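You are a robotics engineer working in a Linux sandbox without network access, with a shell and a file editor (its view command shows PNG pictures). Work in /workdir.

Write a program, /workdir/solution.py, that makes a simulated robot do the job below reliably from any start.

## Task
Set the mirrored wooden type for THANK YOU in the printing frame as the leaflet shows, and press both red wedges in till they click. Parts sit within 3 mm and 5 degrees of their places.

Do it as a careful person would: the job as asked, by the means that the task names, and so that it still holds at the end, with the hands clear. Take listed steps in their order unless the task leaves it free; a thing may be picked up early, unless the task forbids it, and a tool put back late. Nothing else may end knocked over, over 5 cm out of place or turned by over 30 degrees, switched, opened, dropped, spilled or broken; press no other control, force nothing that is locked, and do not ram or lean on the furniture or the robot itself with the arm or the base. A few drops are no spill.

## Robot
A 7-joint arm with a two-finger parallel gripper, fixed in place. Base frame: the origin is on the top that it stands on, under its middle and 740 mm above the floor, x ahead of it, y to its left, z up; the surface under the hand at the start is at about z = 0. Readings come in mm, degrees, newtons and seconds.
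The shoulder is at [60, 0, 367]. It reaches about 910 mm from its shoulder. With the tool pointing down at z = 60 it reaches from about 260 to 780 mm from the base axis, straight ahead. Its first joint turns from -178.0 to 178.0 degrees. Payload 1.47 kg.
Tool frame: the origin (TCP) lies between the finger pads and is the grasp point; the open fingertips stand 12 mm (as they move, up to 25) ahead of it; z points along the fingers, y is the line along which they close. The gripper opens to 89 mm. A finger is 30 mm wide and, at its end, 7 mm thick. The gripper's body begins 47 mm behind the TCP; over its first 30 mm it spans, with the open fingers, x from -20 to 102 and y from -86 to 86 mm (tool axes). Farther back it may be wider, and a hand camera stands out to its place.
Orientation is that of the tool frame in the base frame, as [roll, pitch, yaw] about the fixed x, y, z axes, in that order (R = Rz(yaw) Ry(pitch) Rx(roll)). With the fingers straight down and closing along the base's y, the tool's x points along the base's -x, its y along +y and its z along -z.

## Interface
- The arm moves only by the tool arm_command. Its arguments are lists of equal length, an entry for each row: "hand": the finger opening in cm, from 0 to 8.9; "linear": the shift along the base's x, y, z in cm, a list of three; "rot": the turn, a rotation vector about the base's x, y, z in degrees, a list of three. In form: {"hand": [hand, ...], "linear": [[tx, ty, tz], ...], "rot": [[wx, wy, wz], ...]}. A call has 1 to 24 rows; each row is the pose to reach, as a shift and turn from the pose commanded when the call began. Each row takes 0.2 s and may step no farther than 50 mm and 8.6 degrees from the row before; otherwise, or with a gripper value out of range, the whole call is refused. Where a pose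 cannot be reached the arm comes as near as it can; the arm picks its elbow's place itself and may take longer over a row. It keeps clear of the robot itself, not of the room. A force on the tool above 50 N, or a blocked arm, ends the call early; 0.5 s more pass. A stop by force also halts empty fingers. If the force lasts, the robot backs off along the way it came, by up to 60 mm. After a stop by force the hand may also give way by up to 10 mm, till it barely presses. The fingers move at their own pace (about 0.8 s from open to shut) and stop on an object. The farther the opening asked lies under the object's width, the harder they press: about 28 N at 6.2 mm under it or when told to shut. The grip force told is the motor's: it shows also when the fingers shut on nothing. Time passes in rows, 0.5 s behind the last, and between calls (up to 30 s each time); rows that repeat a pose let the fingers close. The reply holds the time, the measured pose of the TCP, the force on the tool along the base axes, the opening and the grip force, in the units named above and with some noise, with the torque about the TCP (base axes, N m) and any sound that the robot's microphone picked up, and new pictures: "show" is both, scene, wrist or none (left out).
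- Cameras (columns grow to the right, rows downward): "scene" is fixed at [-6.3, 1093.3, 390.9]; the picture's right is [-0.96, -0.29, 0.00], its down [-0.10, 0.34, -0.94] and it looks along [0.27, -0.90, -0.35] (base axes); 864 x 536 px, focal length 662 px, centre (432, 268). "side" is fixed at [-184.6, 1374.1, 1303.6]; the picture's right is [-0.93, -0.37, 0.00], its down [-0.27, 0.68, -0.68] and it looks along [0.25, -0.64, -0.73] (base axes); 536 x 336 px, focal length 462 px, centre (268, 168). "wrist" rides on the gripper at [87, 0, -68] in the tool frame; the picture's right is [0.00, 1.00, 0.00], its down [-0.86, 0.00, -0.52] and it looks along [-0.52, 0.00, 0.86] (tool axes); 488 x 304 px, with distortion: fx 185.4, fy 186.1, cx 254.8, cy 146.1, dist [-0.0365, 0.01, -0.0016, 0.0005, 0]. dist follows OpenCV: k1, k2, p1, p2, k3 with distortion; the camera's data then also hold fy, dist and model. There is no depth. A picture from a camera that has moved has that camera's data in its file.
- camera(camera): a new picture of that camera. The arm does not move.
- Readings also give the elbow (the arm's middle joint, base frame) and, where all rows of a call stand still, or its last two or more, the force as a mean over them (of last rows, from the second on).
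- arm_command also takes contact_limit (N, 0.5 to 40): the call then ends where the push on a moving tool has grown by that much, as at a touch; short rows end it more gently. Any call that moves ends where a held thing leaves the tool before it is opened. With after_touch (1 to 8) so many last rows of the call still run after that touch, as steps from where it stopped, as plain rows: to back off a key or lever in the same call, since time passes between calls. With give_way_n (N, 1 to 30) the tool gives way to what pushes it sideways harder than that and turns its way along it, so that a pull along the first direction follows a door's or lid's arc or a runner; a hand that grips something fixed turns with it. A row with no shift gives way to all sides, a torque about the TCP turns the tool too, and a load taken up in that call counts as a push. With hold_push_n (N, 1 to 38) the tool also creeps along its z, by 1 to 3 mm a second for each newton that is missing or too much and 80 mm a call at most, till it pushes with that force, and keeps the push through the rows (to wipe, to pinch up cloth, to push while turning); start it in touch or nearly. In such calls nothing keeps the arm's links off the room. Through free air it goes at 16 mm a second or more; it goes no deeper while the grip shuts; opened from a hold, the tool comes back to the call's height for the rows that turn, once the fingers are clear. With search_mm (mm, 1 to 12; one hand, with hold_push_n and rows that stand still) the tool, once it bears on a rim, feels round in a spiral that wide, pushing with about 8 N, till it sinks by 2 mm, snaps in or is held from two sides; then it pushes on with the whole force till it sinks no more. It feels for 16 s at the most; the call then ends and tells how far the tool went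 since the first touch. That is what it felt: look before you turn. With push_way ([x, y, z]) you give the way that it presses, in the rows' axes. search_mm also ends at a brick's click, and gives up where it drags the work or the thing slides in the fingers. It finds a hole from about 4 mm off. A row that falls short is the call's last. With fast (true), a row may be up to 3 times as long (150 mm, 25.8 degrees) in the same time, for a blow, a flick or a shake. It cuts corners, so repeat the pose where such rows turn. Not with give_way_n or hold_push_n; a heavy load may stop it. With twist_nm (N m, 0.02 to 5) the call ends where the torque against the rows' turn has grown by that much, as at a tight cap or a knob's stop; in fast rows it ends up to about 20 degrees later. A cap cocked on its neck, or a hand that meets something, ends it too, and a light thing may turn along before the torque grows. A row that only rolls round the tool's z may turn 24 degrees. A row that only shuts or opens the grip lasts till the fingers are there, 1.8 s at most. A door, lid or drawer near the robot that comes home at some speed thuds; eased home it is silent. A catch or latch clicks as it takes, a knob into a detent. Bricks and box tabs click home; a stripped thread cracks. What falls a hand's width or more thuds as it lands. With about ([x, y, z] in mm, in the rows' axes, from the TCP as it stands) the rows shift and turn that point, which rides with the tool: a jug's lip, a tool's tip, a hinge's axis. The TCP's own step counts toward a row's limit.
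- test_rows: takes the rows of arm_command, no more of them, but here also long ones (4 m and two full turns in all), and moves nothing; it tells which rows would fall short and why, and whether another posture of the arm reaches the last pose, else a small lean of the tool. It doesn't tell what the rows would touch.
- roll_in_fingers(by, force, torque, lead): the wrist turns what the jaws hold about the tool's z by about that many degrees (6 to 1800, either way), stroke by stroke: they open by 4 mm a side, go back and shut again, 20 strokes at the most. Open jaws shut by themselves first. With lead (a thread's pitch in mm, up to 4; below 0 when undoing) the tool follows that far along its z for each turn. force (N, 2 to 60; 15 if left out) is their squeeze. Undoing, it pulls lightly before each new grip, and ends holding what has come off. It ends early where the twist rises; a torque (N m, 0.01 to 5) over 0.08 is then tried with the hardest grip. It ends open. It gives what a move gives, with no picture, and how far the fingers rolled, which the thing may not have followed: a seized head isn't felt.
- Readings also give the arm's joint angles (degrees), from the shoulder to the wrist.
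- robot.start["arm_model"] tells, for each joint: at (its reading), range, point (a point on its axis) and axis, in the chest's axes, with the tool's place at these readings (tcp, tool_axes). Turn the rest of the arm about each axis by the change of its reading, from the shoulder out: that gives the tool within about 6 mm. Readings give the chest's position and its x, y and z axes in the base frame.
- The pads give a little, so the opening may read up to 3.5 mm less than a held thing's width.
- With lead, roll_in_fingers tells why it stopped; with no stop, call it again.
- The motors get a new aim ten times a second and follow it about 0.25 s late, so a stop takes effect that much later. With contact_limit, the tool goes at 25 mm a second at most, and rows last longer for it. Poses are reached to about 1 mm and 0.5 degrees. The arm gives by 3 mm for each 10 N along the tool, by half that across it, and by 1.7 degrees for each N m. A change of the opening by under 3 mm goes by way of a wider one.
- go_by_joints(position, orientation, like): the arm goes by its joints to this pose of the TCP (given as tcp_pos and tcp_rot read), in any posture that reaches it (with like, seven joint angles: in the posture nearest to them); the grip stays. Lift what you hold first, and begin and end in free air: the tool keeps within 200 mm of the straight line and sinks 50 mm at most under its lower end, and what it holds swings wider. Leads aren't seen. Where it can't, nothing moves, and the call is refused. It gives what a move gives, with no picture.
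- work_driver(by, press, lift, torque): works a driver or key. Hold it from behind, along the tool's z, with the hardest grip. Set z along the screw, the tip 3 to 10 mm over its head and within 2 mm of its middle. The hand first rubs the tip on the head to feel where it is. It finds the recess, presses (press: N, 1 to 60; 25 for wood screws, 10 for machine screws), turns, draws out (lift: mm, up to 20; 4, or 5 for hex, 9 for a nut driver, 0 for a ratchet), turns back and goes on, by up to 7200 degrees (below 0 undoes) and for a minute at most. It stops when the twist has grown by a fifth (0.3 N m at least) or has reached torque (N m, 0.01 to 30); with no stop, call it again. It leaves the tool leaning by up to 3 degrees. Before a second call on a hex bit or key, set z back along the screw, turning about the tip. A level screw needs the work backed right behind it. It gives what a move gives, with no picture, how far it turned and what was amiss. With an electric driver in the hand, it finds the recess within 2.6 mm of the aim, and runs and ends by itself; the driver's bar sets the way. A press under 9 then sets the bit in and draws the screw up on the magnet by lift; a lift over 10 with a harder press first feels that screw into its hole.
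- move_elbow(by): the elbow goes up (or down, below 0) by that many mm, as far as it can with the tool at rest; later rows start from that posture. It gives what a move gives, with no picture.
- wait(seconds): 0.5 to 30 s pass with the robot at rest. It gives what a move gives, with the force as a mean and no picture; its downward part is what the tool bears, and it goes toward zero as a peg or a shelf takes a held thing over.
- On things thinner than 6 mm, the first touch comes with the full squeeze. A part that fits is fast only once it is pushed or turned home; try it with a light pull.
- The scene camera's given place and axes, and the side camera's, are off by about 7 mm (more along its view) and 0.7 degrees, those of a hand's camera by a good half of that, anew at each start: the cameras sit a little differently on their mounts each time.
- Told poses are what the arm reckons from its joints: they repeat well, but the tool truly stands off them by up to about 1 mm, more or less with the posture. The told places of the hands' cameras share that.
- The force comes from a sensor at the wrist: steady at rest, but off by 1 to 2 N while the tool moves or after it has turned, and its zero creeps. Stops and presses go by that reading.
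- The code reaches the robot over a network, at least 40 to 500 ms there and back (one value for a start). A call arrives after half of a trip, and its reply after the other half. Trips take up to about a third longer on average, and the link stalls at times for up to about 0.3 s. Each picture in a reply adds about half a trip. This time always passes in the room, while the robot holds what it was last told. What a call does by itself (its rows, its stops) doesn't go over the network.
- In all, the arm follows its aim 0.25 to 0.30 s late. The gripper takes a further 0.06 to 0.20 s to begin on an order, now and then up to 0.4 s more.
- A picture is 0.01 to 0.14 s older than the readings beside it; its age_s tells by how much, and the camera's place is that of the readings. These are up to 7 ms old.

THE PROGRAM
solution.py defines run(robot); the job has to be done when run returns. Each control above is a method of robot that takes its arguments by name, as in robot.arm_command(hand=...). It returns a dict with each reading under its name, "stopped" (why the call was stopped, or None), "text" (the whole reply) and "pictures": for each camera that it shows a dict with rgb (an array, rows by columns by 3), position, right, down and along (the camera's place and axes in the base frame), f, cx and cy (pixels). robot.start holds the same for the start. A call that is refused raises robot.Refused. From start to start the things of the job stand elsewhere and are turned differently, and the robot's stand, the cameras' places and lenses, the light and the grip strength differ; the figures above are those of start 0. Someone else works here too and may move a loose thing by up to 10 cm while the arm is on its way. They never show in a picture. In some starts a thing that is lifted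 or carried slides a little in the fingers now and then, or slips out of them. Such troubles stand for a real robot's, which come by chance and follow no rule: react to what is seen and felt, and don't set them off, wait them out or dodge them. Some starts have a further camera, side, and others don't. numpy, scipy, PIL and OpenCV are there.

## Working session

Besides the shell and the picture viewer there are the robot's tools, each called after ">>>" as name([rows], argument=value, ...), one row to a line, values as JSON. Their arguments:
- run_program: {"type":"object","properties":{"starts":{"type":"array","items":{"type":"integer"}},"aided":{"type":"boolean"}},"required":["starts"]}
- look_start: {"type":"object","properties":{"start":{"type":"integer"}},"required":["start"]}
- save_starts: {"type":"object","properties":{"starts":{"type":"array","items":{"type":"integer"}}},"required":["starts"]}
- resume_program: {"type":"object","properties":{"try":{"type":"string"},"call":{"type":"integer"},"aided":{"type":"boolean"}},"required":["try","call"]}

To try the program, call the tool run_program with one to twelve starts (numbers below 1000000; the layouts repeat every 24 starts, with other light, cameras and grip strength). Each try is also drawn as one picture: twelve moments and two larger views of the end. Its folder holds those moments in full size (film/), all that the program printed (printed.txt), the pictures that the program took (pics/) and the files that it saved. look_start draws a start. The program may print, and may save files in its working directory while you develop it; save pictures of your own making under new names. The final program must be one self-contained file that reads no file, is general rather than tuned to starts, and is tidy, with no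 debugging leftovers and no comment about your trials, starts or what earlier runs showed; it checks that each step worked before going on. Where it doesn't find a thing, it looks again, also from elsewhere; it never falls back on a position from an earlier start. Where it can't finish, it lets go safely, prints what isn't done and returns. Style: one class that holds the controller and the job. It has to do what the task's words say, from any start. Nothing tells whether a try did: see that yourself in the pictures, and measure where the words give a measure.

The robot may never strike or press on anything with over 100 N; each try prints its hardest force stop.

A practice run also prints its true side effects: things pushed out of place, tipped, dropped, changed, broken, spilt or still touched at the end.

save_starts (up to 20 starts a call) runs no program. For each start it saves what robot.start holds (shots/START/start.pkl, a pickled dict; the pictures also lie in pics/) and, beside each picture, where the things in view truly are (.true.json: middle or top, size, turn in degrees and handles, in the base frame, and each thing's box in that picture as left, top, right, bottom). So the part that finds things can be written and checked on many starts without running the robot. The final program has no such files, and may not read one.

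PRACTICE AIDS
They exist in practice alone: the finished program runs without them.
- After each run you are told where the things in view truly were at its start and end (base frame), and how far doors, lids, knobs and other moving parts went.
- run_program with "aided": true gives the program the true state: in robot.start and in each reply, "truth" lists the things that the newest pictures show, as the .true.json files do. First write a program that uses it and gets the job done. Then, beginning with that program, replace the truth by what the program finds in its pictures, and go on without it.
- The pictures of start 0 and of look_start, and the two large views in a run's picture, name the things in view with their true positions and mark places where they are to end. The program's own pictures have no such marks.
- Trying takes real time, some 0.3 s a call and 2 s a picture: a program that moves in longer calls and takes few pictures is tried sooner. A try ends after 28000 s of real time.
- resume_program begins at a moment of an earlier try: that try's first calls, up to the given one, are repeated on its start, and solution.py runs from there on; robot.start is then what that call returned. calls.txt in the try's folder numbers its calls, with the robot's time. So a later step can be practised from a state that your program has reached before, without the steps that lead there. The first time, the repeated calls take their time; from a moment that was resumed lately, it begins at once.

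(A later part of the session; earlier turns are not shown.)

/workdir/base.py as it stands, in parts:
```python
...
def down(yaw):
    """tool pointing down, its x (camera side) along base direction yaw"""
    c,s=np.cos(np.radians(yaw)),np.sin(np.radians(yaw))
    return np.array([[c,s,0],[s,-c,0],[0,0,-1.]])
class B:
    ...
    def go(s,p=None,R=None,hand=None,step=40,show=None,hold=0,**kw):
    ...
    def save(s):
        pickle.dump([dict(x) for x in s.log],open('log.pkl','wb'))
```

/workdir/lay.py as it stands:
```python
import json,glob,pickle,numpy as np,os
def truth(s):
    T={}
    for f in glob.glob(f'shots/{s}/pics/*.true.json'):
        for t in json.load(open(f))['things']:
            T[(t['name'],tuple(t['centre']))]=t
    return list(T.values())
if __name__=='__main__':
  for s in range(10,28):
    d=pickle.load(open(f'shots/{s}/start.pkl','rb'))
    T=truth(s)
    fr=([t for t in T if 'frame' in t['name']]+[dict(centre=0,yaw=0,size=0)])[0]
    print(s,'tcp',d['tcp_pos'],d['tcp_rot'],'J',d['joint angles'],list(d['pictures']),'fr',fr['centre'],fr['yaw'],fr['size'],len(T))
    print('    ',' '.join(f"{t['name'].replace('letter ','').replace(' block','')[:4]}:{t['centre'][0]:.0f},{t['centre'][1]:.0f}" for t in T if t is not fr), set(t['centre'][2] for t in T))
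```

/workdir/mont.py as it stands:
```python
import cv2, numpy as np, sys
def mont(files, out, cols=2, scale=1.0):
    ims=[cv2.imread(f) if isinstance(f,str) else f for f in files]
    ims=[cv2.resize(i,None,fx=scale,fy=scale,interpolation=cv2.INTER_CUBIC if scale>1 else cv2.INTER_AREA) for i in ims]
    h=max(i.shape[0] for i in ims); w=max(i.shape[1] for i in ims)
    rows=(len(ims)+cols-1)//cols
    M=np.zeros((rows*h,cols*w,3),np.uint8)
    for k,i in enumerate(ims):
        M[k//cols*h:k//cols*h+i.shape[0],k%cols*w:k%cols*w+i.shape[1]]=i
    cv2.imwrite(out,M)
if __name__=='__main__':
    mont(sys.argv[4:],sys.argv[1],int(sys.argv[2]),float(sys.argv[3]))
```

```bash
cd /workdir; grep -E "^  " runs/004_start0/printed.txt; sed -n 2,6p runs/004_start0/printed.txt | cut -c1-220; ls runs/004_start0/ runs/004_start0/pics | grep -v json | tr '\n' ' '; python3 - <<'E'
import glob,cv2
from mont import mont
f=sorted(glob.glob('runs/004_start0/pics/*wrist.png'))[1:]
mont(f[:6],'v/a.png',3,1.3)
mont([cv2.imread(x)[80:210,180:330] for x in f[5:]],'v/b.png',5,2.5)
E
```

```text
  w 8.9 [60.5, 400.5, 12.3] [0.0, -0.2, 0.3]
  w 6.5 [59.7, 400.3, 20.2] [-0.4, -0.4, 0.5]
  w 5.5 [60.8, 400.0, 22.0] [0.2, -0.1, 0.9]
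  w 4.6 [60.0, 400.9, 23.5] [0.0, 0.4, 0.6]
  w 4.0 [60.6, 400.3, 24.2] [-0.4, 0.2, 0.5]
  w 3.4 [59.8, 400.2, 24.8] [0.0, 0.2, 0.6]
  w 2.4 [60.3, 400.7, 25.4] [0.3, 0.0, 0.5]
  w 1.6 [59.6, 400.9, 25.4] [-0.2, 0.2, 0.5]
  w 0 [59.7, 400.8, 24.4] [-0.3, 0.2, 0.2]
  probe [195.4, 330.2, 42.3] [0.1, -0.1, 0.5]
  probe [228.5, 330.4, 32.4] [0.2, 0.3, 0.2]
2 t 3.7 [60.8, 399.3, 34.8] [179.9, 0.0, -179.9] F [0.0, -0.3, 0.0] w 88.8 0.1 None [83.9, 27.6, 4.1, 141.5, -10.0, 11.0, -82.8]
3 t 6.6 [59.8, 400.1, 12.3] [179.9, 0.0, -179.8] F [0.1, -0.3, 0.9] w 88.8 0.1 stopped in row 9: the force on the tool changed by as much as was asked; the commanded pose now lies on the row's line, as far along as the t
  w 8.9 [60.5, 400.5, 12.3] [0.0, -0.2, 0.3]
4 t 9.2 [60.2, 399.3, 35.0] [179.8, 0.0, -179.9] F [0.6, -0.2, 0.3] w 88.8 0.0 None [83.6, 27.5, 4.5, 141.5, -10.7, 11.1, -82.1]
5 t 11.3 [59.7, 400.9, 34.9] [179.8, 0.0, -179.9] F [0.0, 0.3, 0.1] w 64.8 0.0 None [83.6, 27.7, 4.5, 141.2, -10.7, 11.3, -82.0]
runs/004_start0/: calls.txt film film.png log.pkl pics printed.txt solution.py  runs/004_start0/pics: 000_scene.png 000_side.png 000_wrist.png 022_scene.png 022_wrist.png 042_scene.png 042_wrist.png 061_wrist.png 062_wrist.png 064_wrist.png 065_wrist.png 067_wrist.png 068_wrist.png 069_wrist.png 071_wrist.png 072_wrist.png 073_wrist.png 076_wrist.png 077_wrist.png 
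```

View /workdir/v/a.png

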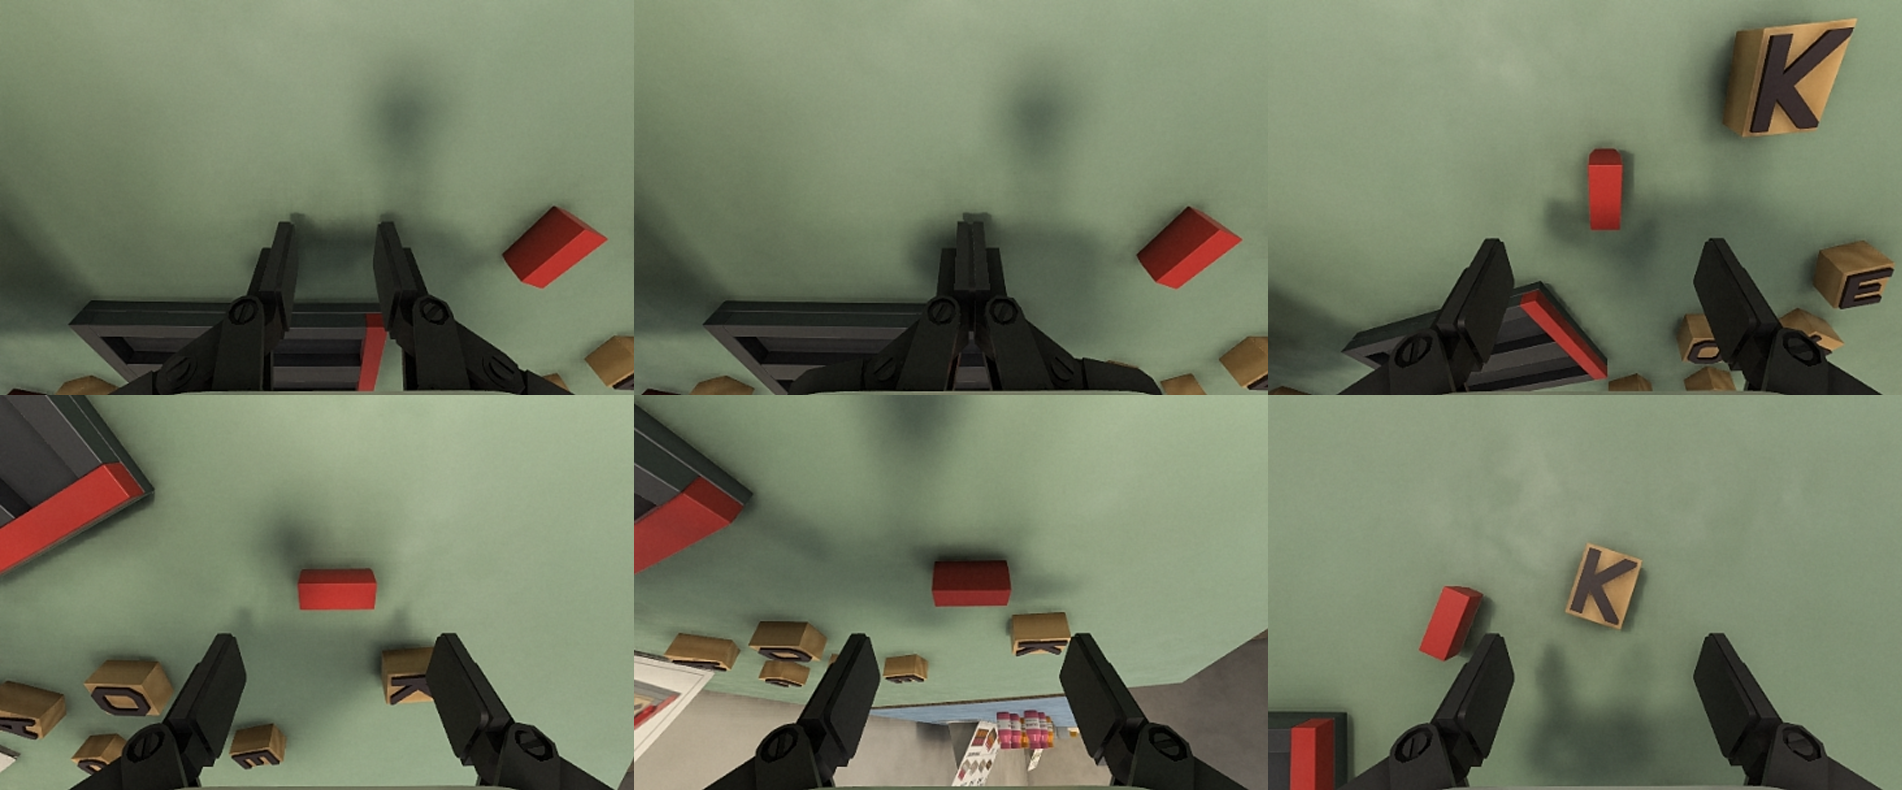

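View /workdir/v/b.png

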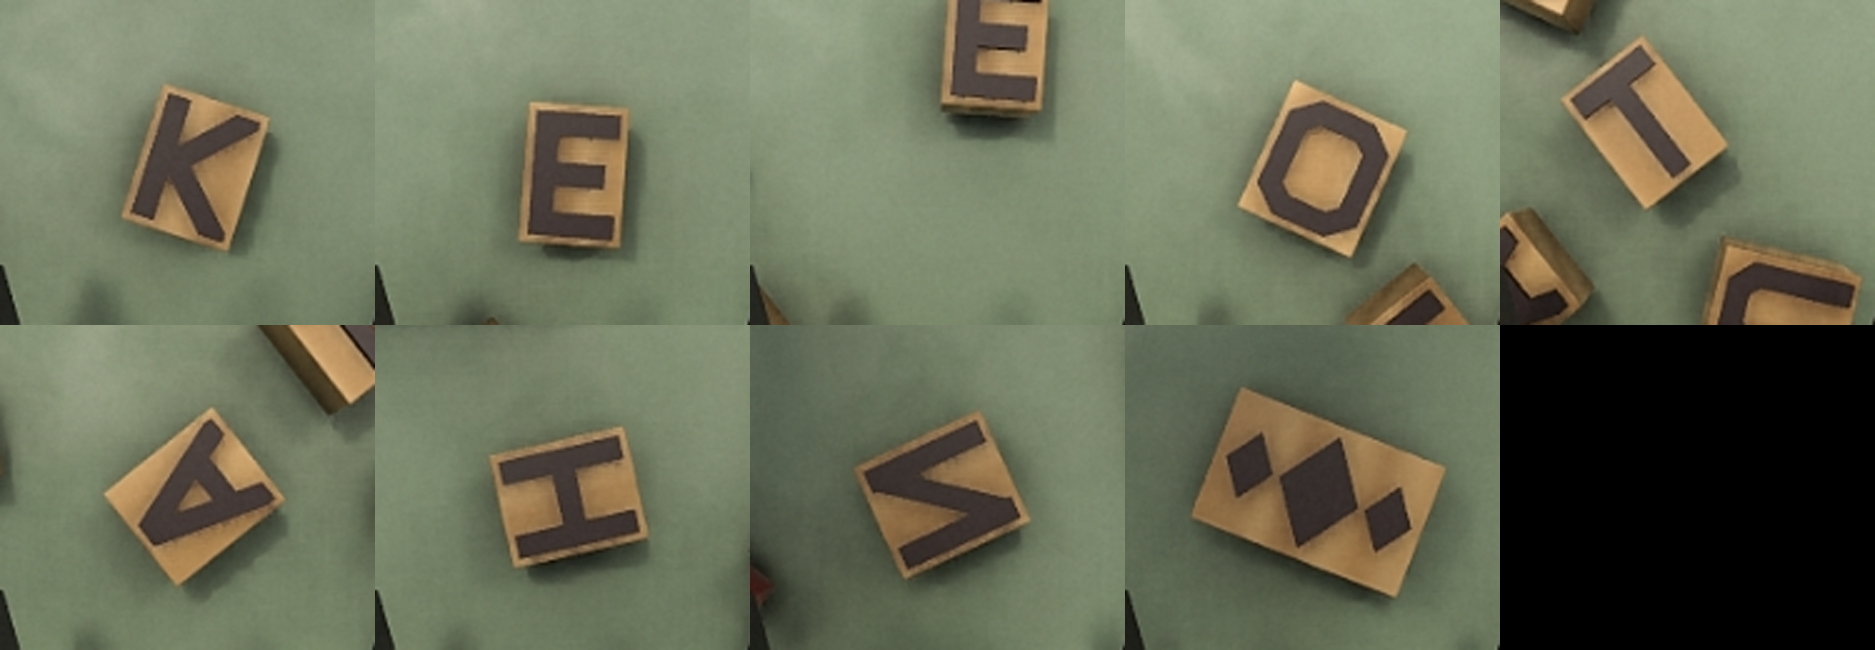

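```bash
cd /workdir
cat > ex.py <<'E'
def run(robot):
    b=B(robot)
    T={t['name']:t for t in robot.start['truth']}
    def look(target,yaw,dist,pitch=0,show='wrist'):
        R=down(yaw)@Rot.from_euler('y',pitch,degrees=True).as_matrix()
        cam=np.array(target,float)-dist*(R@np.array([-.52,0,.854]))
        p=cam-R@np.array([87,0,-68.])
        p[2]=max(p[2],48)
        L=b.go(p,R,show=show,hold=2)
        for t in L['truth']: T[t['name']]=t
    fr=np.array(T['printing frame']['centre'])
    for yaw in (180,135,90,45,0,-45,-90):
        look(fr,yaw,190,10,'both')
        if yaw%90==0: look(fr,yaw,150,28)
    look(fr,0,400,0,'both')
    look([250,100,50],0,330,0,'both')
    look([250,100,50],90,330,0,'both')
    look([450,480,50],90,330,0,'both')
    look([450,300,50],90,250,0)
    for n in 'u k o n t h diamond l'.split():
        t=T[f'letter {n} block' if len(n)==1 else 'diamond block']
        c=np.array(t['centre']); 
        look(c+[0,0,11],np.degrees(np.arctan2(c[1],c[0]-60))+(0 if n in 'ukonth' else 60),120,31)
    b.go([600,300,100])
    b.go([690,380,80],down(30)@Rot.from_euler('y',30,degrees=True).as_matrix(),show='wrist',hold=2)
    b.save()
E
cat base.py ex.py > solution.py
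```

```text
(no output)
```

>>> run_program(starts=[1], aided=true)

```text
start 1: the program ran to its end; ended at 66 s after 26 calls; force stops 0; side effects: none; picture: runs/005_start1/film.png
truly, at the start (base frame, mm): letter t block middle [610.0, 304.0, 12.0], turned -18.0 degrees; letter h block middle [597.0, 210.0, 12.0], turned 36.0 degrees; letter a block middle [147.0, 528.0, 12.0], turned -160.0 degrees; letter n block middle [449.0, 369.0, 12.0], turned 134.0 degrees; letter k block middle [273.0, 319.0, 12.0], turned 27.0 degrees; letter y block middle [719.0, 398.0, 12.0], turned -47.0 degrees; letter o block middle [141.0, 340.0, 12.0], turned 127.0 degrees; letter u block middle [316.0, 81.0, 12.0], turned 152.0 degrees; diamond block middle [703.0, 314.0, 12.0], turned -9.0 degrees; locking wedge middle [555.0, 418.0, 11.0], turned -10.0 degrees; locking wedge middle [357.0, 361.0, 11.0], turned -18.0 degrees; printing frame middle [420.0, 245.0, 9.0], turned 0.0 degrees; letter l block middle [735.0, 250.0, 12.0], turned 6.0 degrees; printing leaflet middle [500.0, 580.0, 133.0], turned -1.0 degrees
truly, at the end (base frame, mm): letter t block middle [610.0, 304.0, 12.0], turned -18.0 degrees; letter h block middle [597.0, 210.0, 12.0], turned 36.0 degrees; letter a block middle [147.0, 528.0, 12.0], turned -160.0 degrees; letter n block middle [449.0, 369.0, 12.0], turned 134.0 degrees; letter k block middle [273.0, 319.0, 12.0], turned 27.0 degrees; letter y block middle [719.0, 398.0, 12.0], turned -47.0 degrees; letter o block middle [141.0, 340.0, 12.0], turned 127.0 degrees; letter u block middle [316.0, 81.0, 12.0], turned 152.0 degrees; diamond block middle [703.0, 314.0, 12.0], turned -9.0 degrees; locking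 wedge middle [555.0, 418.0, 11.0], turned -10.0 degrees; locking wedge middle [357.0, 361.0, 11.0], turned -18.0 degrees; letter l block middle [735.0, 250.0, 12.0], turned 6.0 degrees; printing leaflet middle [500.0, 580.0, 133.0], turned -1.0 degrees; printing frame middle [420.0, 245.0, 9.0], turned 0.0 degrees
0] F [0.1, 1.1, -0.5] w 88.8 0.1 None [81.8, 34.3, -25.0, 151.8, 32.9, -19.8, 29.8]
9 t 21.0 [417.2, 248.4, 104.4] [179.9, -10.2, -45.0] F [-0.3, 1.1, -0.5] w 88.8 0.0 None [100.7, 37.3, -57.8, 134.6, 42.7, 31.4, 55.5]
10 t 23.6 [419.5, 249.6, 103.8] [180.0, -10.0, -89.9] F [0.1, 0.7, -0.1] w 88.8 0.0 None [101.3, 46.9, -63.5, 126.7, 48.2, 48.1, 95.3]
11 t 25.7 [419.8, 281.2, 57.5] [-180.0, -28.0, -90.1] F [-0.2, 0.6, -0.4] w 88.8 0.0 None [98.5, 64.2, -58.2, 108.4, 38.5, 60.5, 111.9]
12 t 29.4 [541.0, 245.6, 283.1] [180.0, -0.1, 0.0] F [0.1, 1.3, -0.4] w 88.8 0.1 None [74.5, 24.6, -54.8, 104.0, 22.3, 62.9, 11.8]
13 t 32.2 [334.8, 99.0, 263.7] [-179.8, 0.1, 0.0] F [0.0, 0.9, -0.3] w 88.8 0.1 None [67.5, -44.1, -45.3, 154.7, -33.2, 63.7, 47.7]
14 t 35.8 [249.9, 185.0, 263.4] [179.7, 0.0, 90.1] F [-0.3, 0.5, -0.3] w 88.8 0.0 None [93.9, -54.5, -45.9, 158.5, -38.7, 70.5, -12.3]
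15 t 40.0 [450.2, 564.2, 263.9] [-179.6, 0.1, 90.0] F [-0.1, 0.6, 0.0] w 88.8 0.1 None [66.2, 52.6, -23.0, 51.7, 18.7, 78.9, -42.1]
16 t 42.6 [449.8, 343.3, 195.5] [179.9, 0.1, 90.1] F [0.1, 0.8, 0.0] w 88.8 0.0 None [71.0, 22.0, -31.6, 115.2, 15.4, 46.8, -59.4]
17 t 46.7 [279.1, 68.6, 47.9] [179.8, -31.1, 17.2] F [0.1, 1.0, -0.4] w 88.8 0.0 None [120.2, 43.6, -54.1, 173.6, 169.5, 39.1, -108.2]
18 t 49.1 [251.1, 287.5, 47.9] [-179.8, -30.9, 56.5] F [0.0, 0.7, -0.7] w 88.8 0.0 None [130.7, 40.8, -54.2, 154.3, 151.7, 32.5, -116.3]
19 t 50.6 [193.1, 294.7, 48.2] [-179.9, -30.9, 66.0] F [0.3, 1.0, -0.4] w 88.8 0.0 None [141.0, 37.8, -54.2, 157.7, 155.5, 32.5, -121.2]
20 t 53.1 [421.1, 341.7, 48.2] [-180.0, -31.1, 43.7] F [0.2, 1.0, -0.3] w 88.8 0.0 None [102.3, 52.8, -49.8, 128.0, 130.2, 28.1, -95.3]
21 t 55.4 [575.6, 285.6, 48.2] [179.7, -31.1, 29.0] F [0.1, 1.1, -0.2] w 88.8 0.1 None [80.1, 61.8, -48.9, 110.5, 115.8, 27.6, -78.2]
22 t 57.3 [561.0, 195.9, 47.6] [-179.9, -31.2, 21.5] F [0.0, 0.8, -0.4] w 88.8 0.1 None [79.6, 59.5, -52.2, 121.2, 124.4, 30.9, -85.7]
23 t 60.2 [700.6, 275.5, 48.0] [-179.8, -30.8, 86.0] F [0.1, 0.7, -0.4] w 88.8 0.0 None [45.9, 78.3, -55.1, 68.6, 96.1, 71.8, -111.3]
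24 t 61.9 [728.1, 211.6, 47.8] [179.9, -31.1, 80.3] F [0.2, 0.9, -0.6] w 88.8 0.0 None [39.5, 78.4, -54.4, 67.6, 95.9, 71.2, -111.2]
25 t 63.8 [599.7, 299.4, 100.2] [179.7, -31.1, 80.3] F [0.3, 0.9, -0.1] w 88.8 0.1 None [68.5, 60.9, -58.4, 101.9, 97.3, 65.2, -114.1]
26 t 66.1 [690.0, 380.7, 79.4] [180.0, -29.9, 30.1] F [-0.1, 1.0, -0.5] w 88.8 0.2 None [70.9, 79.5, -59.9, 77.1, 93.8, 39.4, -43.6]
```

```bash
cd /workdir; ls runs/005_start1/pics | grep scene.png | tr '\n' ' '; python3 - <<'E'
import glob,cv2
from mont import mont
f=sorted(glob.glob('runs/005_start1/pics/*scene.png'))[1:]
mont([cv2.imread(x)[0:400,200:700] for x in f[:8]],'v/a.png',4,1)
f=sorted(glob.glob('runs/005_start1/pics/*wrist.png'))[1:]
mont(f[11:16]+f[-1:],'v/b.png',3,1.3)
E
```

```text
000_scene.png 001_scene.png 003_scene.png 004_scene.png 006_scene.png 007_scene.png 009_scene.png 010_scene.png 012_scene.png 013_scene.png 014_scene.png 015_scene.png 
```

View /workdir/v/a.png

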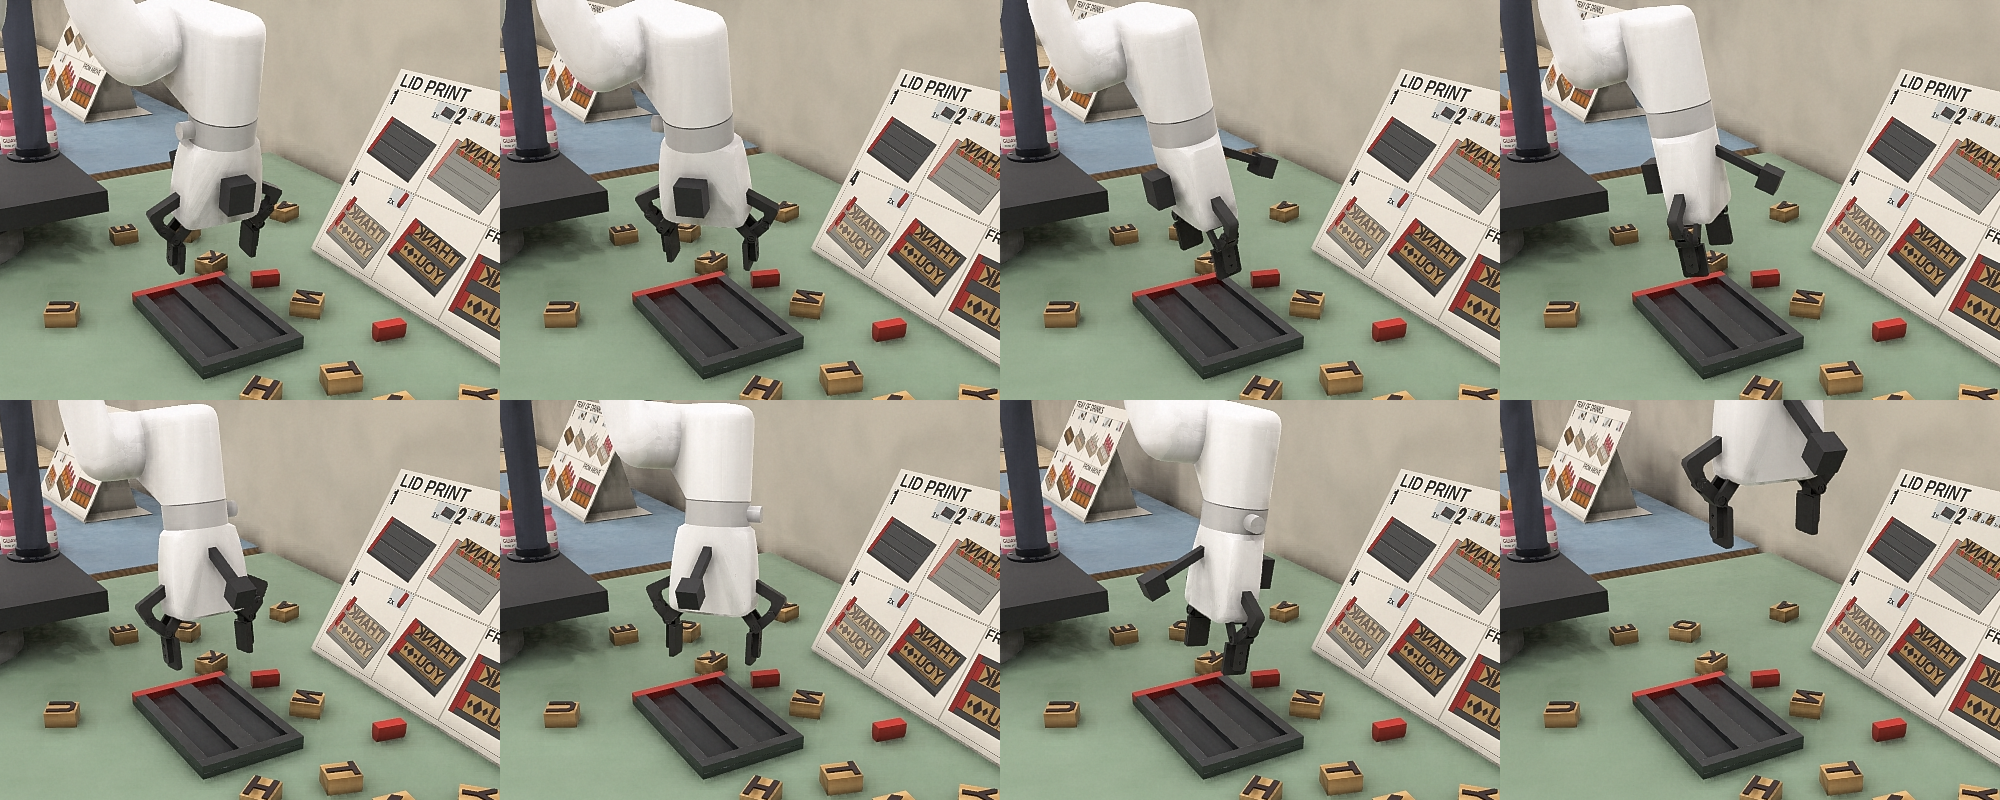

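View /workdir/v/b.png

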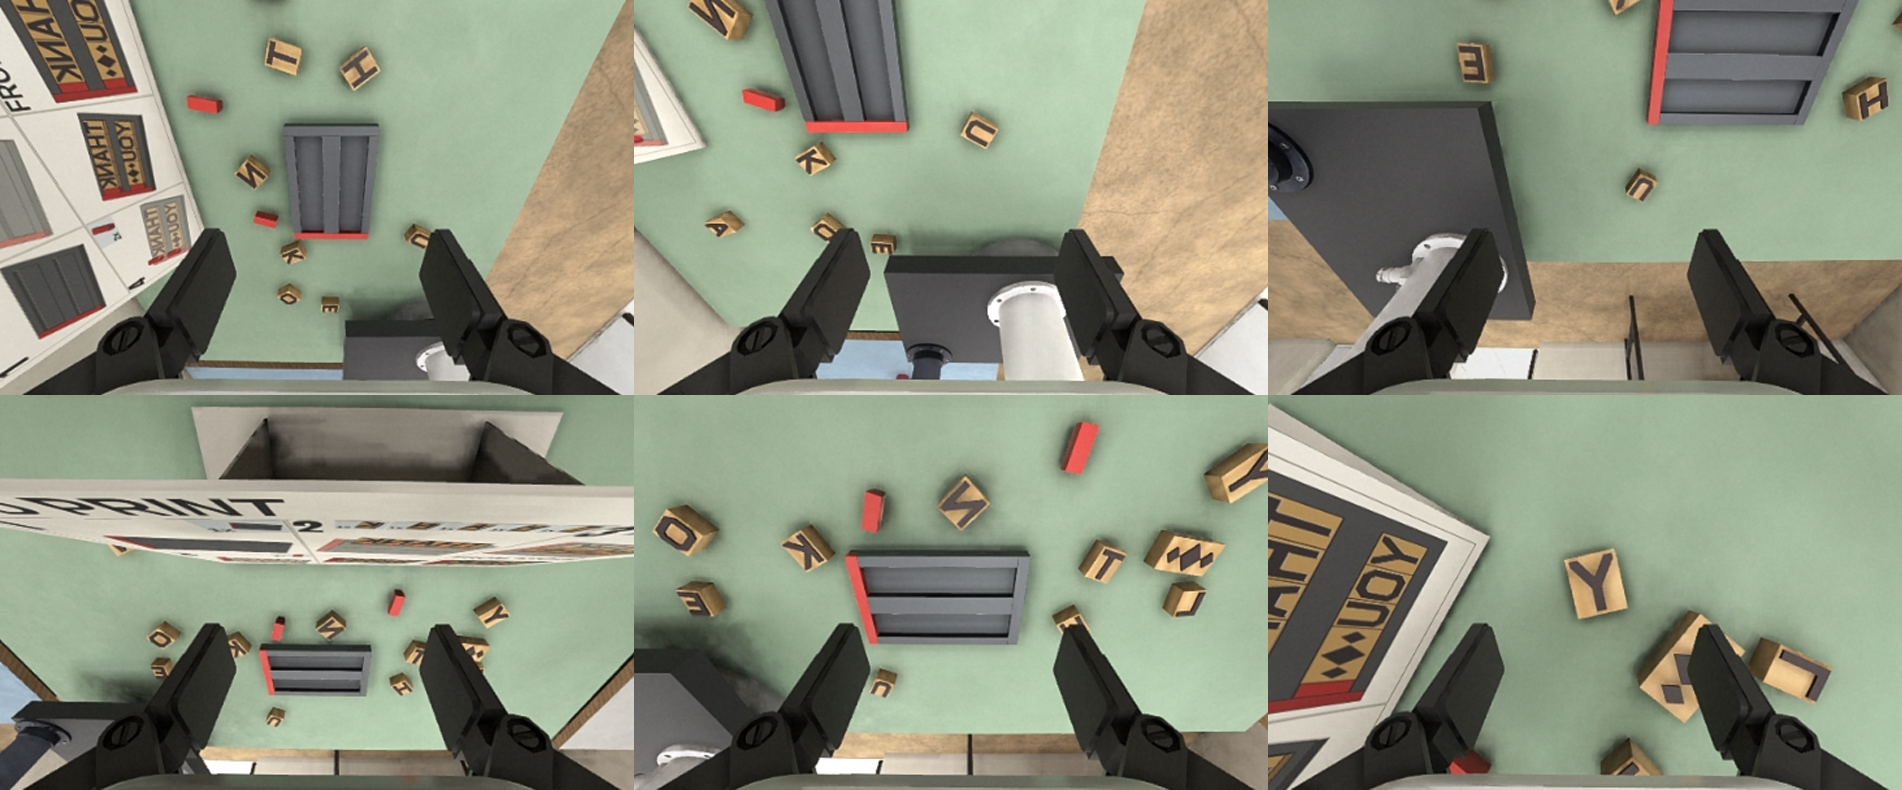

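```bash
cd /workdir; cat > cal0.py <<'E'
import numpy as np, cv2, pickle
from scipy.spatial.transform import Rotation as Rot
from scipy.optimize import least_squares
from scipy.ndimage import map_coordinates
def rv(w): return cv2.Rodrigues(np.radians(np.asarray(w,float)))[0]
def cam(p,m=np.zeros(6)):
    R=np.stack([p['right'],p['down'],p['along']],1); u,_,vt=np.linalg.svd(R); R=u@vt
    return R@rv(m[3:]), p['position']+R@m[:3]
def proj(p,P,m=np.zeros(6)):
    R,c=cam(p,m); q=(np.asarray(P,float)-c)@R
    x,y=q[...,0]/q[...,2],q[...,1]/q[...,2]
    k1,k2,p1,p2,k3=p.get('dist',np.zeros(5)); r=x*x+y*y; g=1+k1*r+k2*r*r+k3*r**3
    return np.stack([p['f']*(x*g+2*p1*x*y+p2*(r+2*x*x))+p['cx'],p.get('fy',p['f'])*(y*g+p1*(r+2*y*y)+2*p2*x*y)+p['cy']],-1)
def ray(p,uv,m=np.zeros(6)):
    K=np.array([[p['f'],0,p['cx']],[0,p.get('fy',p['f']),p['cy']],[0,0,1]])
    n=cv2.undistortPoints(np.array(uv,float).reshape(-1,1,2),K,np.array(p.get('dist',np.zeros(5)),float))[:,0]
    R,c=cam(p,m); return c,np.c_[n,np.ones(len(n))]@R.T
def hit(p,uv,z,m=np.zeros(6)):
    c,d=ray(p,uv,m); return c+d*((z-c[2])/d[:,2])[:,None]
def rect(p,c,yaw,z,sx,sy,res,m=np.zeros(6)):
    x=np.arange(-sx,sx+1e-6,res); y=np.arange(sy,-sy-1e-6,-res); X,Y=np.meshgrid(x,y)
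    P=np.stack([X,Y,X*0+z],-1)@rv([0,0,yaw]).T+[c[0],c[1],0]
    uv=proj(p,P,m).astype(np.float32)
    return cv2.remap(p['rgb'],uv[...,0],uv[...,1],cv2.INTER_CUBIC)
def fmodel(d):
    L,W,H,F,rw,ch,mid,ew=d  # half len, half width, height, floor, red width, channel outer y, channel inner y, end wall
    E=[]  # a,b, outward normal, kind
    return E
def edges(d,C):
    L,W,H,F,rw,co,ci,ew=d; E=[]
    g=np.array([0,1.,0]); r=np.array([1,-1.,0])
    for s in (1,-1):
        z=0 if s*C[1]>W else H
        E.append(([-L+3,s*W,z],[L-3,s*W,z],[0,s,0],g))
        for y,n in ((co,-1),(ci,1)):   # rim whose wall is visible
            if n*(s*C[1]-y)>15: E.append(([-L+rw+15,s*y,H],[L-ew-15,s*y,H],[0,s*n,0],-np.ones(3)))
    z=0 if C[0]>L else H
    E.append(([L,-W+3,z],[L,W-3,z],[1,0,0],g))
    if C[0]<-L:
        E.append(([-L,-W+3,0],[-L,W-3,0],[-1,0,0],g)); E.append(([-L,-W+3,F],[-L,W-3,F],[-1,0,0],-r))
    else: E.append(([-L,-W+3,H],[-L,W-3,H],[-1,0,0],-r))
    E.append(([-L+rw,-ci+2,H],[-L+rw,ci-2,H],[1,0,0],-r))
    if C[0]<-L+rw: E.append(([-L+rw,-W+2,H],[-L+rw,W-2,H],[1,0,0],-r))
    if C[0]<L-ew-15:
        for s in (1,-1): E.append(([L-ew,s*(ci+6),H],[L-ew,s*(co-6),H],[-1,0,0],-np.ones(3)))
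    return E
def fit(pics,fr,free):
    x=np.r_[np.zeros(6),fr,104.5,68,18,8,14,54,13,14]
    for it,rng in enumerate((10,6,3,2,1.5,1.5)):
        obs=[]
        for p in pics:
            Rf=rv([0,0,x[8]]); t=np.r_[x[6:8],0]; C=(cam(p,x[:6])[1]-t)@Rf
            img=p['rgb'].astype(np.float32)
            for k,(a,b,n,w) in enumerate(edges(x[9:],C)):
                if rng>3 and w[2]!=0: continue
                a,b=np.array(a,float),np.array(b,float); s=np.linspace(0,1,int(np.linalg.norm(b-a)/4))
                P=(a+np.outer(s,b-a))@Rf.T+t; uv=proj(p,P,x[:6]); tg=proj(p,P+Rf@(b-a)*1e-3,x[:6])-uv
                nn=tg[:,::-1]*[1,-1]; nn/=np.linalg.norm(nn,axis=1)[:,None]
                nn*=np.sign(((proj(p,P+Rf@n*.1,x[:6])-uv)*nn).sum(1))[:,None]
                o=np.arange(-rng-.5,rng+.51,.25); S=uv[:,None]+nn[:,None]*o[:,None]
                v=map_coordinates(img@w,[S[...,1],S[...,0]],order=3,mode='nearest'); gr=v[:,4:]-v[:,:-4]; j=gr.argmax(1)
                for i in range(len(s)):
                    if 0<j[i]<gr.shape[1]-1 and gr[i,j[i]]>10 and 3<uv[i,0]<484 and 3<uv[i,1]<180+0*100*(170<uv[i,0]<330):
                        A,B,Cc=gr[i,j[i]-1:j[i]+2]; off=o[j[i]+2]+.25*.5*(A-Cc)/(A-2*B+Cc)
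                        obs.append((id(p),k,s[i],*(uv[i]+nn[i]*off),*nn[i],*C))
        obs=np.array(obs)
        idx=list(range(9))+([9+i for i in free] if it>2 else [])
        def res(y):
            z=x.copy(); z[idx]=y; out=[]
            for p in pics:
                o=obs[obs[:,0]==id(p)]
                if not len(o): continue
                E=edges(z[9:],o[0,7:]); 
                if len(E)!=len(edges(x[9:],o[0,7:])): E=edges(x[9:],o[0,7:])
                k=o[:,1].astype(int); A=np.array([e[0] for e in E],float)[k]; B=np.array([e[1] for e in E],float)[k]
                P=(A+(B-A)*o[:,2:3])@rv([0,0,z[8]]).T+[z[6],z[7],0]
                out.append(((proj(p,P,z[:6])-o[:,3:5])*o[:,5:7]).sum(1))
            res.out=out
            return np.concatenate(out)
        r=least_squares(res,x[idx],loss='cauchy',f_scale=max(.4,rng/4)); x[idx]=r.x
        print(rng,len(obs),np.round(x,2),np.median(abs(r.fun)).round(3))
    print([np.median(abs(o)).round(2) for o in res.out])
    return x
if __name__=='__main__':
    np.set_printoptions(suppress=True,linewidth=200)
    L=pickle.load(open('runs/005_start1/log.pkl','rb'))
    pics=[l['pictures']['wrist'] for l in L if 'wrist' in l.get('pictures',{})]
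    x=fit(pics[:11],[420,245,0],[])
    x=fit(pics[:11],[420,245,0],[0,1,3,4,5,6,7])
E
python3 cal0.py
```

```text
10 705 [ -0.45   3.25   2.48  -0.57   0.61  -1.33 419.34 245.08   1.36 104.5   68.    18.     8.    14.    54.    13.    14.  ] 0.377
6 792 [  0.03   3.86   2.58  -0.37   0.51  -1.32 419.34 245.15   1.23 104.5   68.    18.     8.    14.    54.    13.    14.  ] 0.339
3 1353 [  1.53   3.8    2.69  -0.33   0.1   -0.78 419.4  244.95   0.57 104.5   68.    18.     8.    14.    54.    13.    14.  ] 0.209
2 1294 [  1.51   3.83   2.71  -0.32   0.11  -0.81 419.41 244.95   0.6  104.5   68.    18.     8.    14.    54.    13.    14.  ] 0.196
1.5 1271 [  1.48   3.84   2.72  -0.31   0.12  -0.86 419.41 244.95   0.65 104.5   68.    18.     8.    14.    54.    13.    14.  ] 0.19
1.5 1270 [  1.48   3.83   2.72  -0.32   0.12  -0.86 419.41 244.95   0.64 104.5   68.    18.     8.    14.    54.    13.    14.  ] 0.19
[np.float64(0.12), np.float64(0.32), np.float64(0.15), np.float64(0.25), np.float64(0.22), np.float64(0.12), np.float64(0.16), np.float64(0.21), np.float64(0.17), np.float64(0.17), np.float64(0.3)]
10 705 [ -0.45   3.25   2.48  -0.57   0.61  -1.33 419.34 245.08   1.36 104.5   68.    18.     8.    14.    54.    13.    14.  ] 0.377
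6 792 [  0.03   3.86   2.58  -0.37   0.51  -1.32 419.34 245.15   1.23 104.5   68.    18.     8.    14.    54.    13.    14.  ] 0.339
3 1353 [  1.53   3.8    2.69  -0.33   0.1   -0.78 419.4  244.95   0.57 104.5   68.    18.     8.    14.    54.    13.    14.  ] 0.209
2 1294 [    1.7      4.03     1.89    -0.27     0.05    -0.57   419.36   244.94     0.38   105.      68.06    18.   -9586.76    13.84    54.35    12.97    13.81] 0.167
1.5 1285 [     1.69      4.01      2.03     -0.27      0.06     -0.6     419.36    244.94      0.41    104.91     67.98     18.   -76787.11     13.84     54.3      12.96     13.8 ] 0.163
1.5 1287 [       1.69        4.01        2.04       -0.27        0.06       -0.6       419.36      244.94        0.41      104.91       67.96       18.   -1228618.62       13.83       54.3        12.96
       13.8 ] 0.162
[np.float64(0.11), np.float64(0.23), np.float64(0.15), np.float64(0.19), np.float64(0.23), np.float64(0.15), np.float64(0.16), np.float64(0.23), np.float64(0.13), np.float64(0.19), np.float64(0.12)]
```

```bash
cd /workdir; cat > gl.py <<'E'
from cal0 import *
from mont import mont
np.set_printoptions(suppress=True,linewidth=200)
def load(d):
    L=pickle.load(open(d+'/log.pkl','rb')); return [l for l in L if 'wrist' in l.get('pictures',{})]
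L1=load('runs/005_start1'); L0=load('runs/004_start0')
m1=np.array([1.6,3.9,2.4,-.3,.1,-.5])
from lay import truth
T1={t['name']:t for t in truth(1)}; T0={t['name']:t for t in truth(0)}
items=[]
for n,l in zip('u k o n t h diamond l'.split(),L1[16:24]): items.append((n,l,T1,m1))
items.append(('y',L1[-1],T1,m1)); items.append(('a',L0[10],T0,np.zeros(6))); items.append(('e',L0[6],T0,np.zeros(6)))
def corners(im,res):
    f=im.astype(float); m=((f[...,0]-f[...,1])>2).astype(np.uint8)
    m=cv2.morphologyEx(m,cv2.MORPH_CLOSE,np.ones((9,9)))
    cs,_=cv2.findContours(m,cv2.RETR_EXTERNAL,cv2.CHAIN_APPROX_NONE)
    c=[c for c in cs if cv2.pointPolygonTest(c,(im.shape[1]/2,im.shape[0]/2),False)>0][0]
    return cv2.minAreaRect(c)
out=[]
for n,l,T,m in items:
    t=T[f'letter {n} block' if len(n)==1 else 'diamond block']; p=l['pictures']['wrist']
    c=np.array(t['centre'][:2],float); yaw=t['yaw']; z=21
    im=rect(p,c,yaw,z,45,35,.1,m); (cx,cy),(w,h),a=corners(im,.1)
    if a>45: a-=90; w,h=h,w
    c=c+rv([0,0,yaw])[:2,:2]@[cx*.1-45,35-cy*.1]; yaw-=a
    print(n,round(w*.1,1),round(h*.1,1),np.round(c-t['centre'][:2],1),round(-a,1))
    sx=20 if len(n)==1 else 34
    im=rect(p,c,yaw,23,sx,21,.1,m)[...,::-1].copy()
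    for x in range(-30,31,5):
        X=int((x+sx)*10); cv2.line(im,(X,0),(X,420),(255,255,0) if x else (0,0,255),1)
    for y in range(-20,21,5):
        Y=int((21-y)*10); cv2.line(im,(0,Y),(700,Y),(255,255,0) if y else (0,0,255),1)
    out.append(im)
D=out.pop(6)
mont(out,'v/a.png',5,1); cv2.imwrite('v/b.png',D)
E
python3 gl.py
```

```text
u 32.2 41.1 [-0.6  0.1] -0.0
k 33.6 41.5 [-0.2  0. ] 0.6
o 41.7 44.3 [ 2.1 -1.2] 0.6
n 36.4 41.3 [-0.6 -0.1] 0.6
t 31.5 41.3 [-0.6 -0.1] 0.4
h 34.2 41.5 [-1.1 -0.3] 1.0
diamond 64.9 41.7 [-0.9  0.3] -0.0
l 29.4 41.6 [-1.1 -0. ] -0.0
y 35.3 41.8 [-0.7  0.5] 0.8
a 35.6 41.6 [2.6 1.1] -0.5
e 30.3 41.5 [2.5 1.9] -0.0
```

View /workdir/v/a.png

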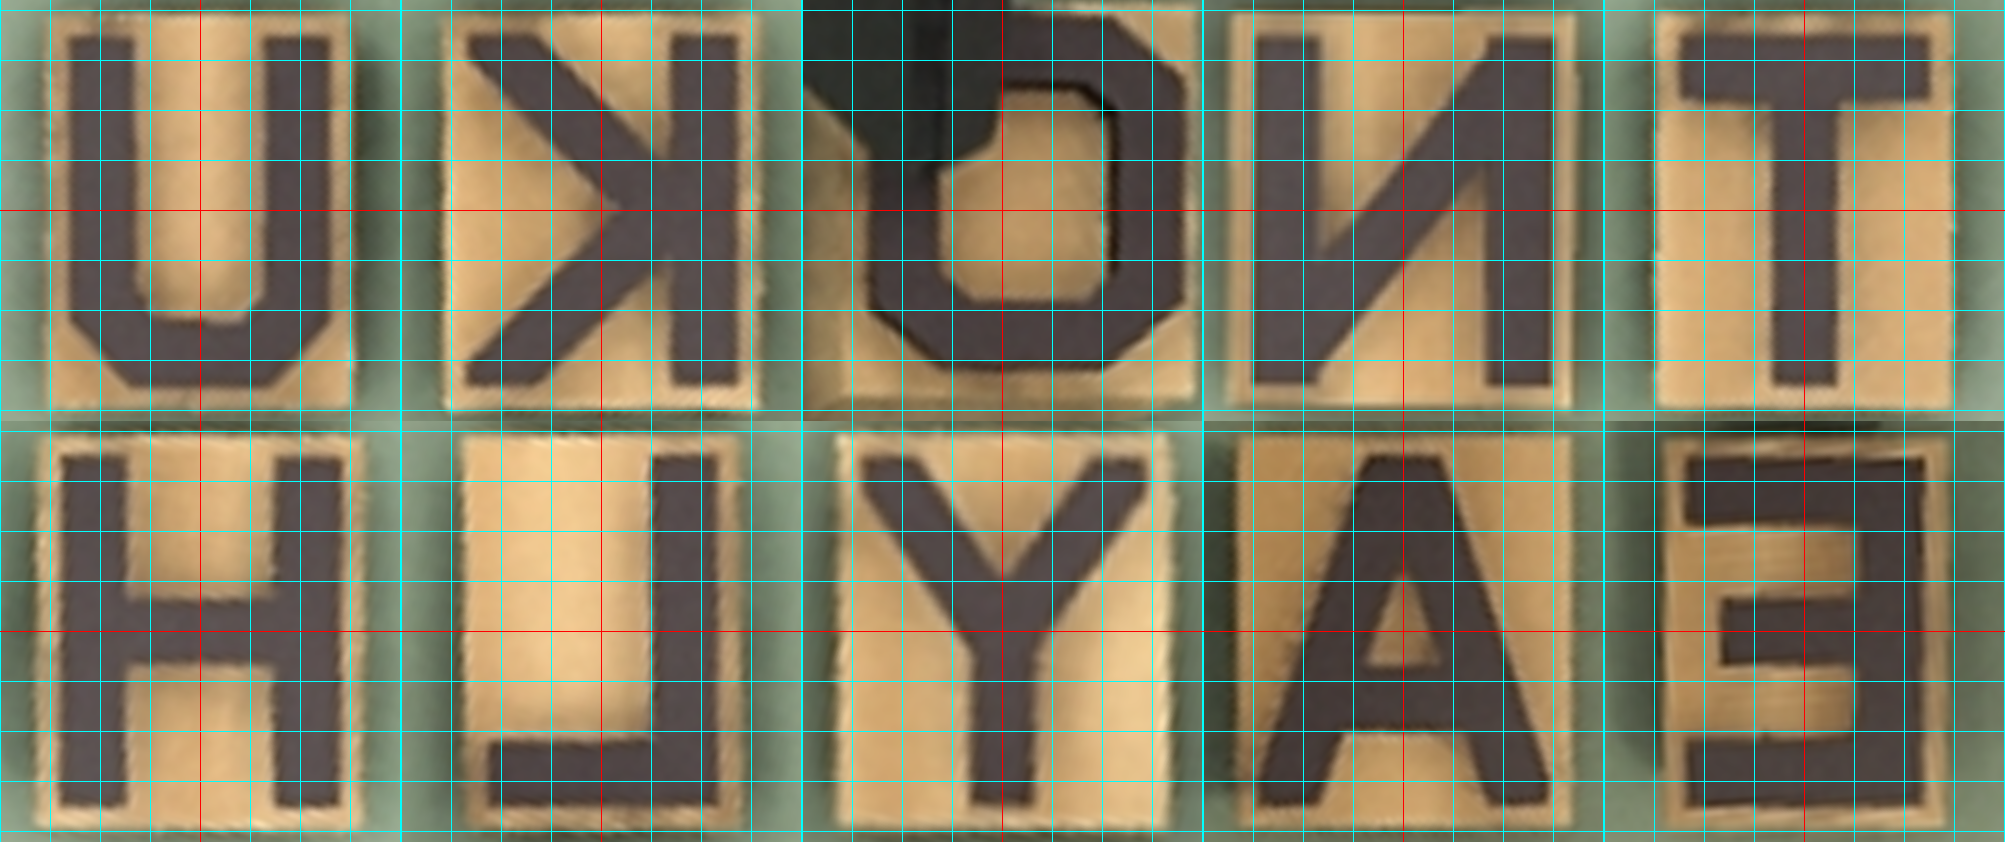

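View /workdir/v/b.png

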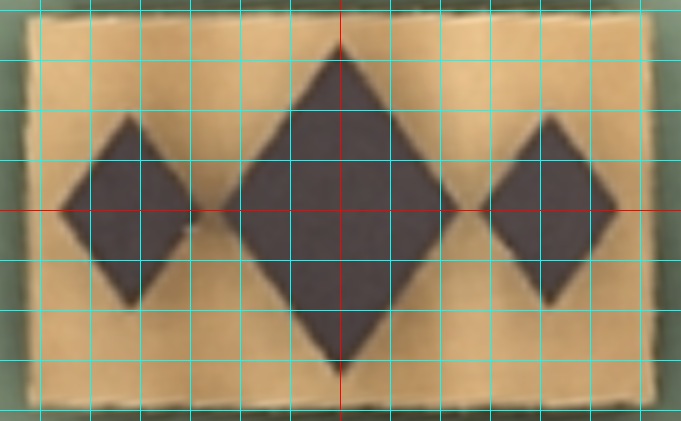

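```bash
cd /workdir; cat > geo.py <<'E'
from cal0 import *
from mont import mont
np.set_printoptions(suppress=True,linewidth=200,precision=1)
L=[l for l in pickle.load(open('runs/005_start1/log.pkl','rb')) if 'wrist' in l.get('pictures',{})]
m1=np.array([1.6,3.9,2.4,-.3,.1,-.5])
def tri(obs):
    A=[];b=[]
    for p,uv,m in obs:
        c,d=ray(p,[uv],m); d=d[0]/np.linalg.norm(d); M=np.eye(3)-np.outer(d,d); A.append(M); b.append(M@c)
    return np.linalg.lstsq(np.vstack(A),np.concatenate(b),rcond=None)[0]
a,b=L[12]['pictures']['wrist'],L[13]['pictures']['wrist']
s=1.3
print('plate corner top',tri([(a,((885-634)/s,274/s),m1),(b,((1478-1268)/s,102/s),m1)]))
print('plate corner bot',tri([(a,((885-634)/s,257/s),m1),(b,((1491-1268)/s,102/s),m1)]))
print('other corner',hit(a,[((1123-634)/s,274/s)],100,m1), hit(b,[((1530-1268)/s,318/s)],100,m1))
print('pole',hit(a,[((930-634)/s,353/s)],105,m1))
def draw(im,p,P,m,k,col=(0,0,255),close=True):
    P=np.array(P,float); Q=np.concatenate([np.linspace(P[i],P[(i+1)%len(P)],12) for i in range(len(P))])
    cv2.polylines(im,[((proj(p,Q,m)+.5)*k).astype(np.int32)],True,col,1)
def box(im,p,lo,hi,R,t,m,k,col=(0,0,255)):
    for ax in (0,1):
      for v in (lo[ax],hi[ax]):
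        o=1-ax; P=[]
        for u,z in ((lo[o],lo[2]),(hi[o],lo[2]),(hi[o],hi[2]),(lo[o],hi[2])):
            q=[0,0,z]; q[ax]=v; q[o]=u; P.append(q)
        draw(im,p,np.array(P)@R.T+t,m,k,col)
out=[]
p=L[12]['pictures']['wrist']; q=L[0]['pictures']['scene']
for p,m,k in ((L[11]['pictures']['wrist'],m1,2),(L[13]['pictures']['wrist'],m1,2),(q,np.zeros(6),1.13)):
    im=cv2.resize(p['rgb'][...,::-1],None,fx=k,fy=k,interpolation=cv2.INTER_CUBIC)
    draw(im,p,np.array([[-210,-96.5,0],[210,-96.5,0],[210,45,265],[-210,45,265]])@rv([0,0,-1]).T+[500,580,0],m,k)
    draw(im,p,np.array([[-210,-96.5,0],[210,-96.5,0],[210,96.5,0],[-210,96.5,0]])@rv([0,0,-1]).T+[500,580,0],m,k,(255,0,0))
    box(im,p,[-150,-150,65],[150,150,100],np.eye(3),np.zeros(3),m,k,(0,255,255))
    out.append(im)
mont(out,'v/a.png',2,1)
out=[]
for i in (2,3,5,8):
    l=L[i]; p=l['pictures']['scene']; k=2.5; m=np.zeros(6)
    R=Rot.from_euler('xyz',l['tcp_rot'],degrees=True).as_matrix(); t=np.array(l['tcp_pos'])
    im=cv2.resize(p['rgb'][...,::-1],None,fx=k,fy=k,interpolation=cv2.INTER_CUBIC)
    for lo,hi,c in (([-15,44.5,-30],[15,58,12.3],(0,0,255)),([-15,-58,-30],[15,-44.5,12.3],(0,0,255)),([-38,-50,-147],[38,50,-47],(0,255,0)),([75,-15,-105],[115,15,-58],(255,0,0)),([-60,-20,-115],[-38,20,-70],(0,255,255))):
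        box(im,p,lo,hi,R,t,m,k,c)
    out.append(im[100:760,750:1250])
mont(out,'v/b.png',4,1)
E
python3 geo.py
```

```text
plate corner top [134.3 216.1  99.6]
plate corner bot [143.  216.4  80.9]
other corner [[ 133.  -132.9  100. ]] [[ 137.  -129.6  100. ]]
pole [[-95.4 163.8 105. ]]/workdir/geo.py:19: RuntimeWarning: invalid value encountered in cast
  cv2.polylines(im,[((proj(p,Q,m)+.5)*k).astype(np.int32)],True,col,1)
```

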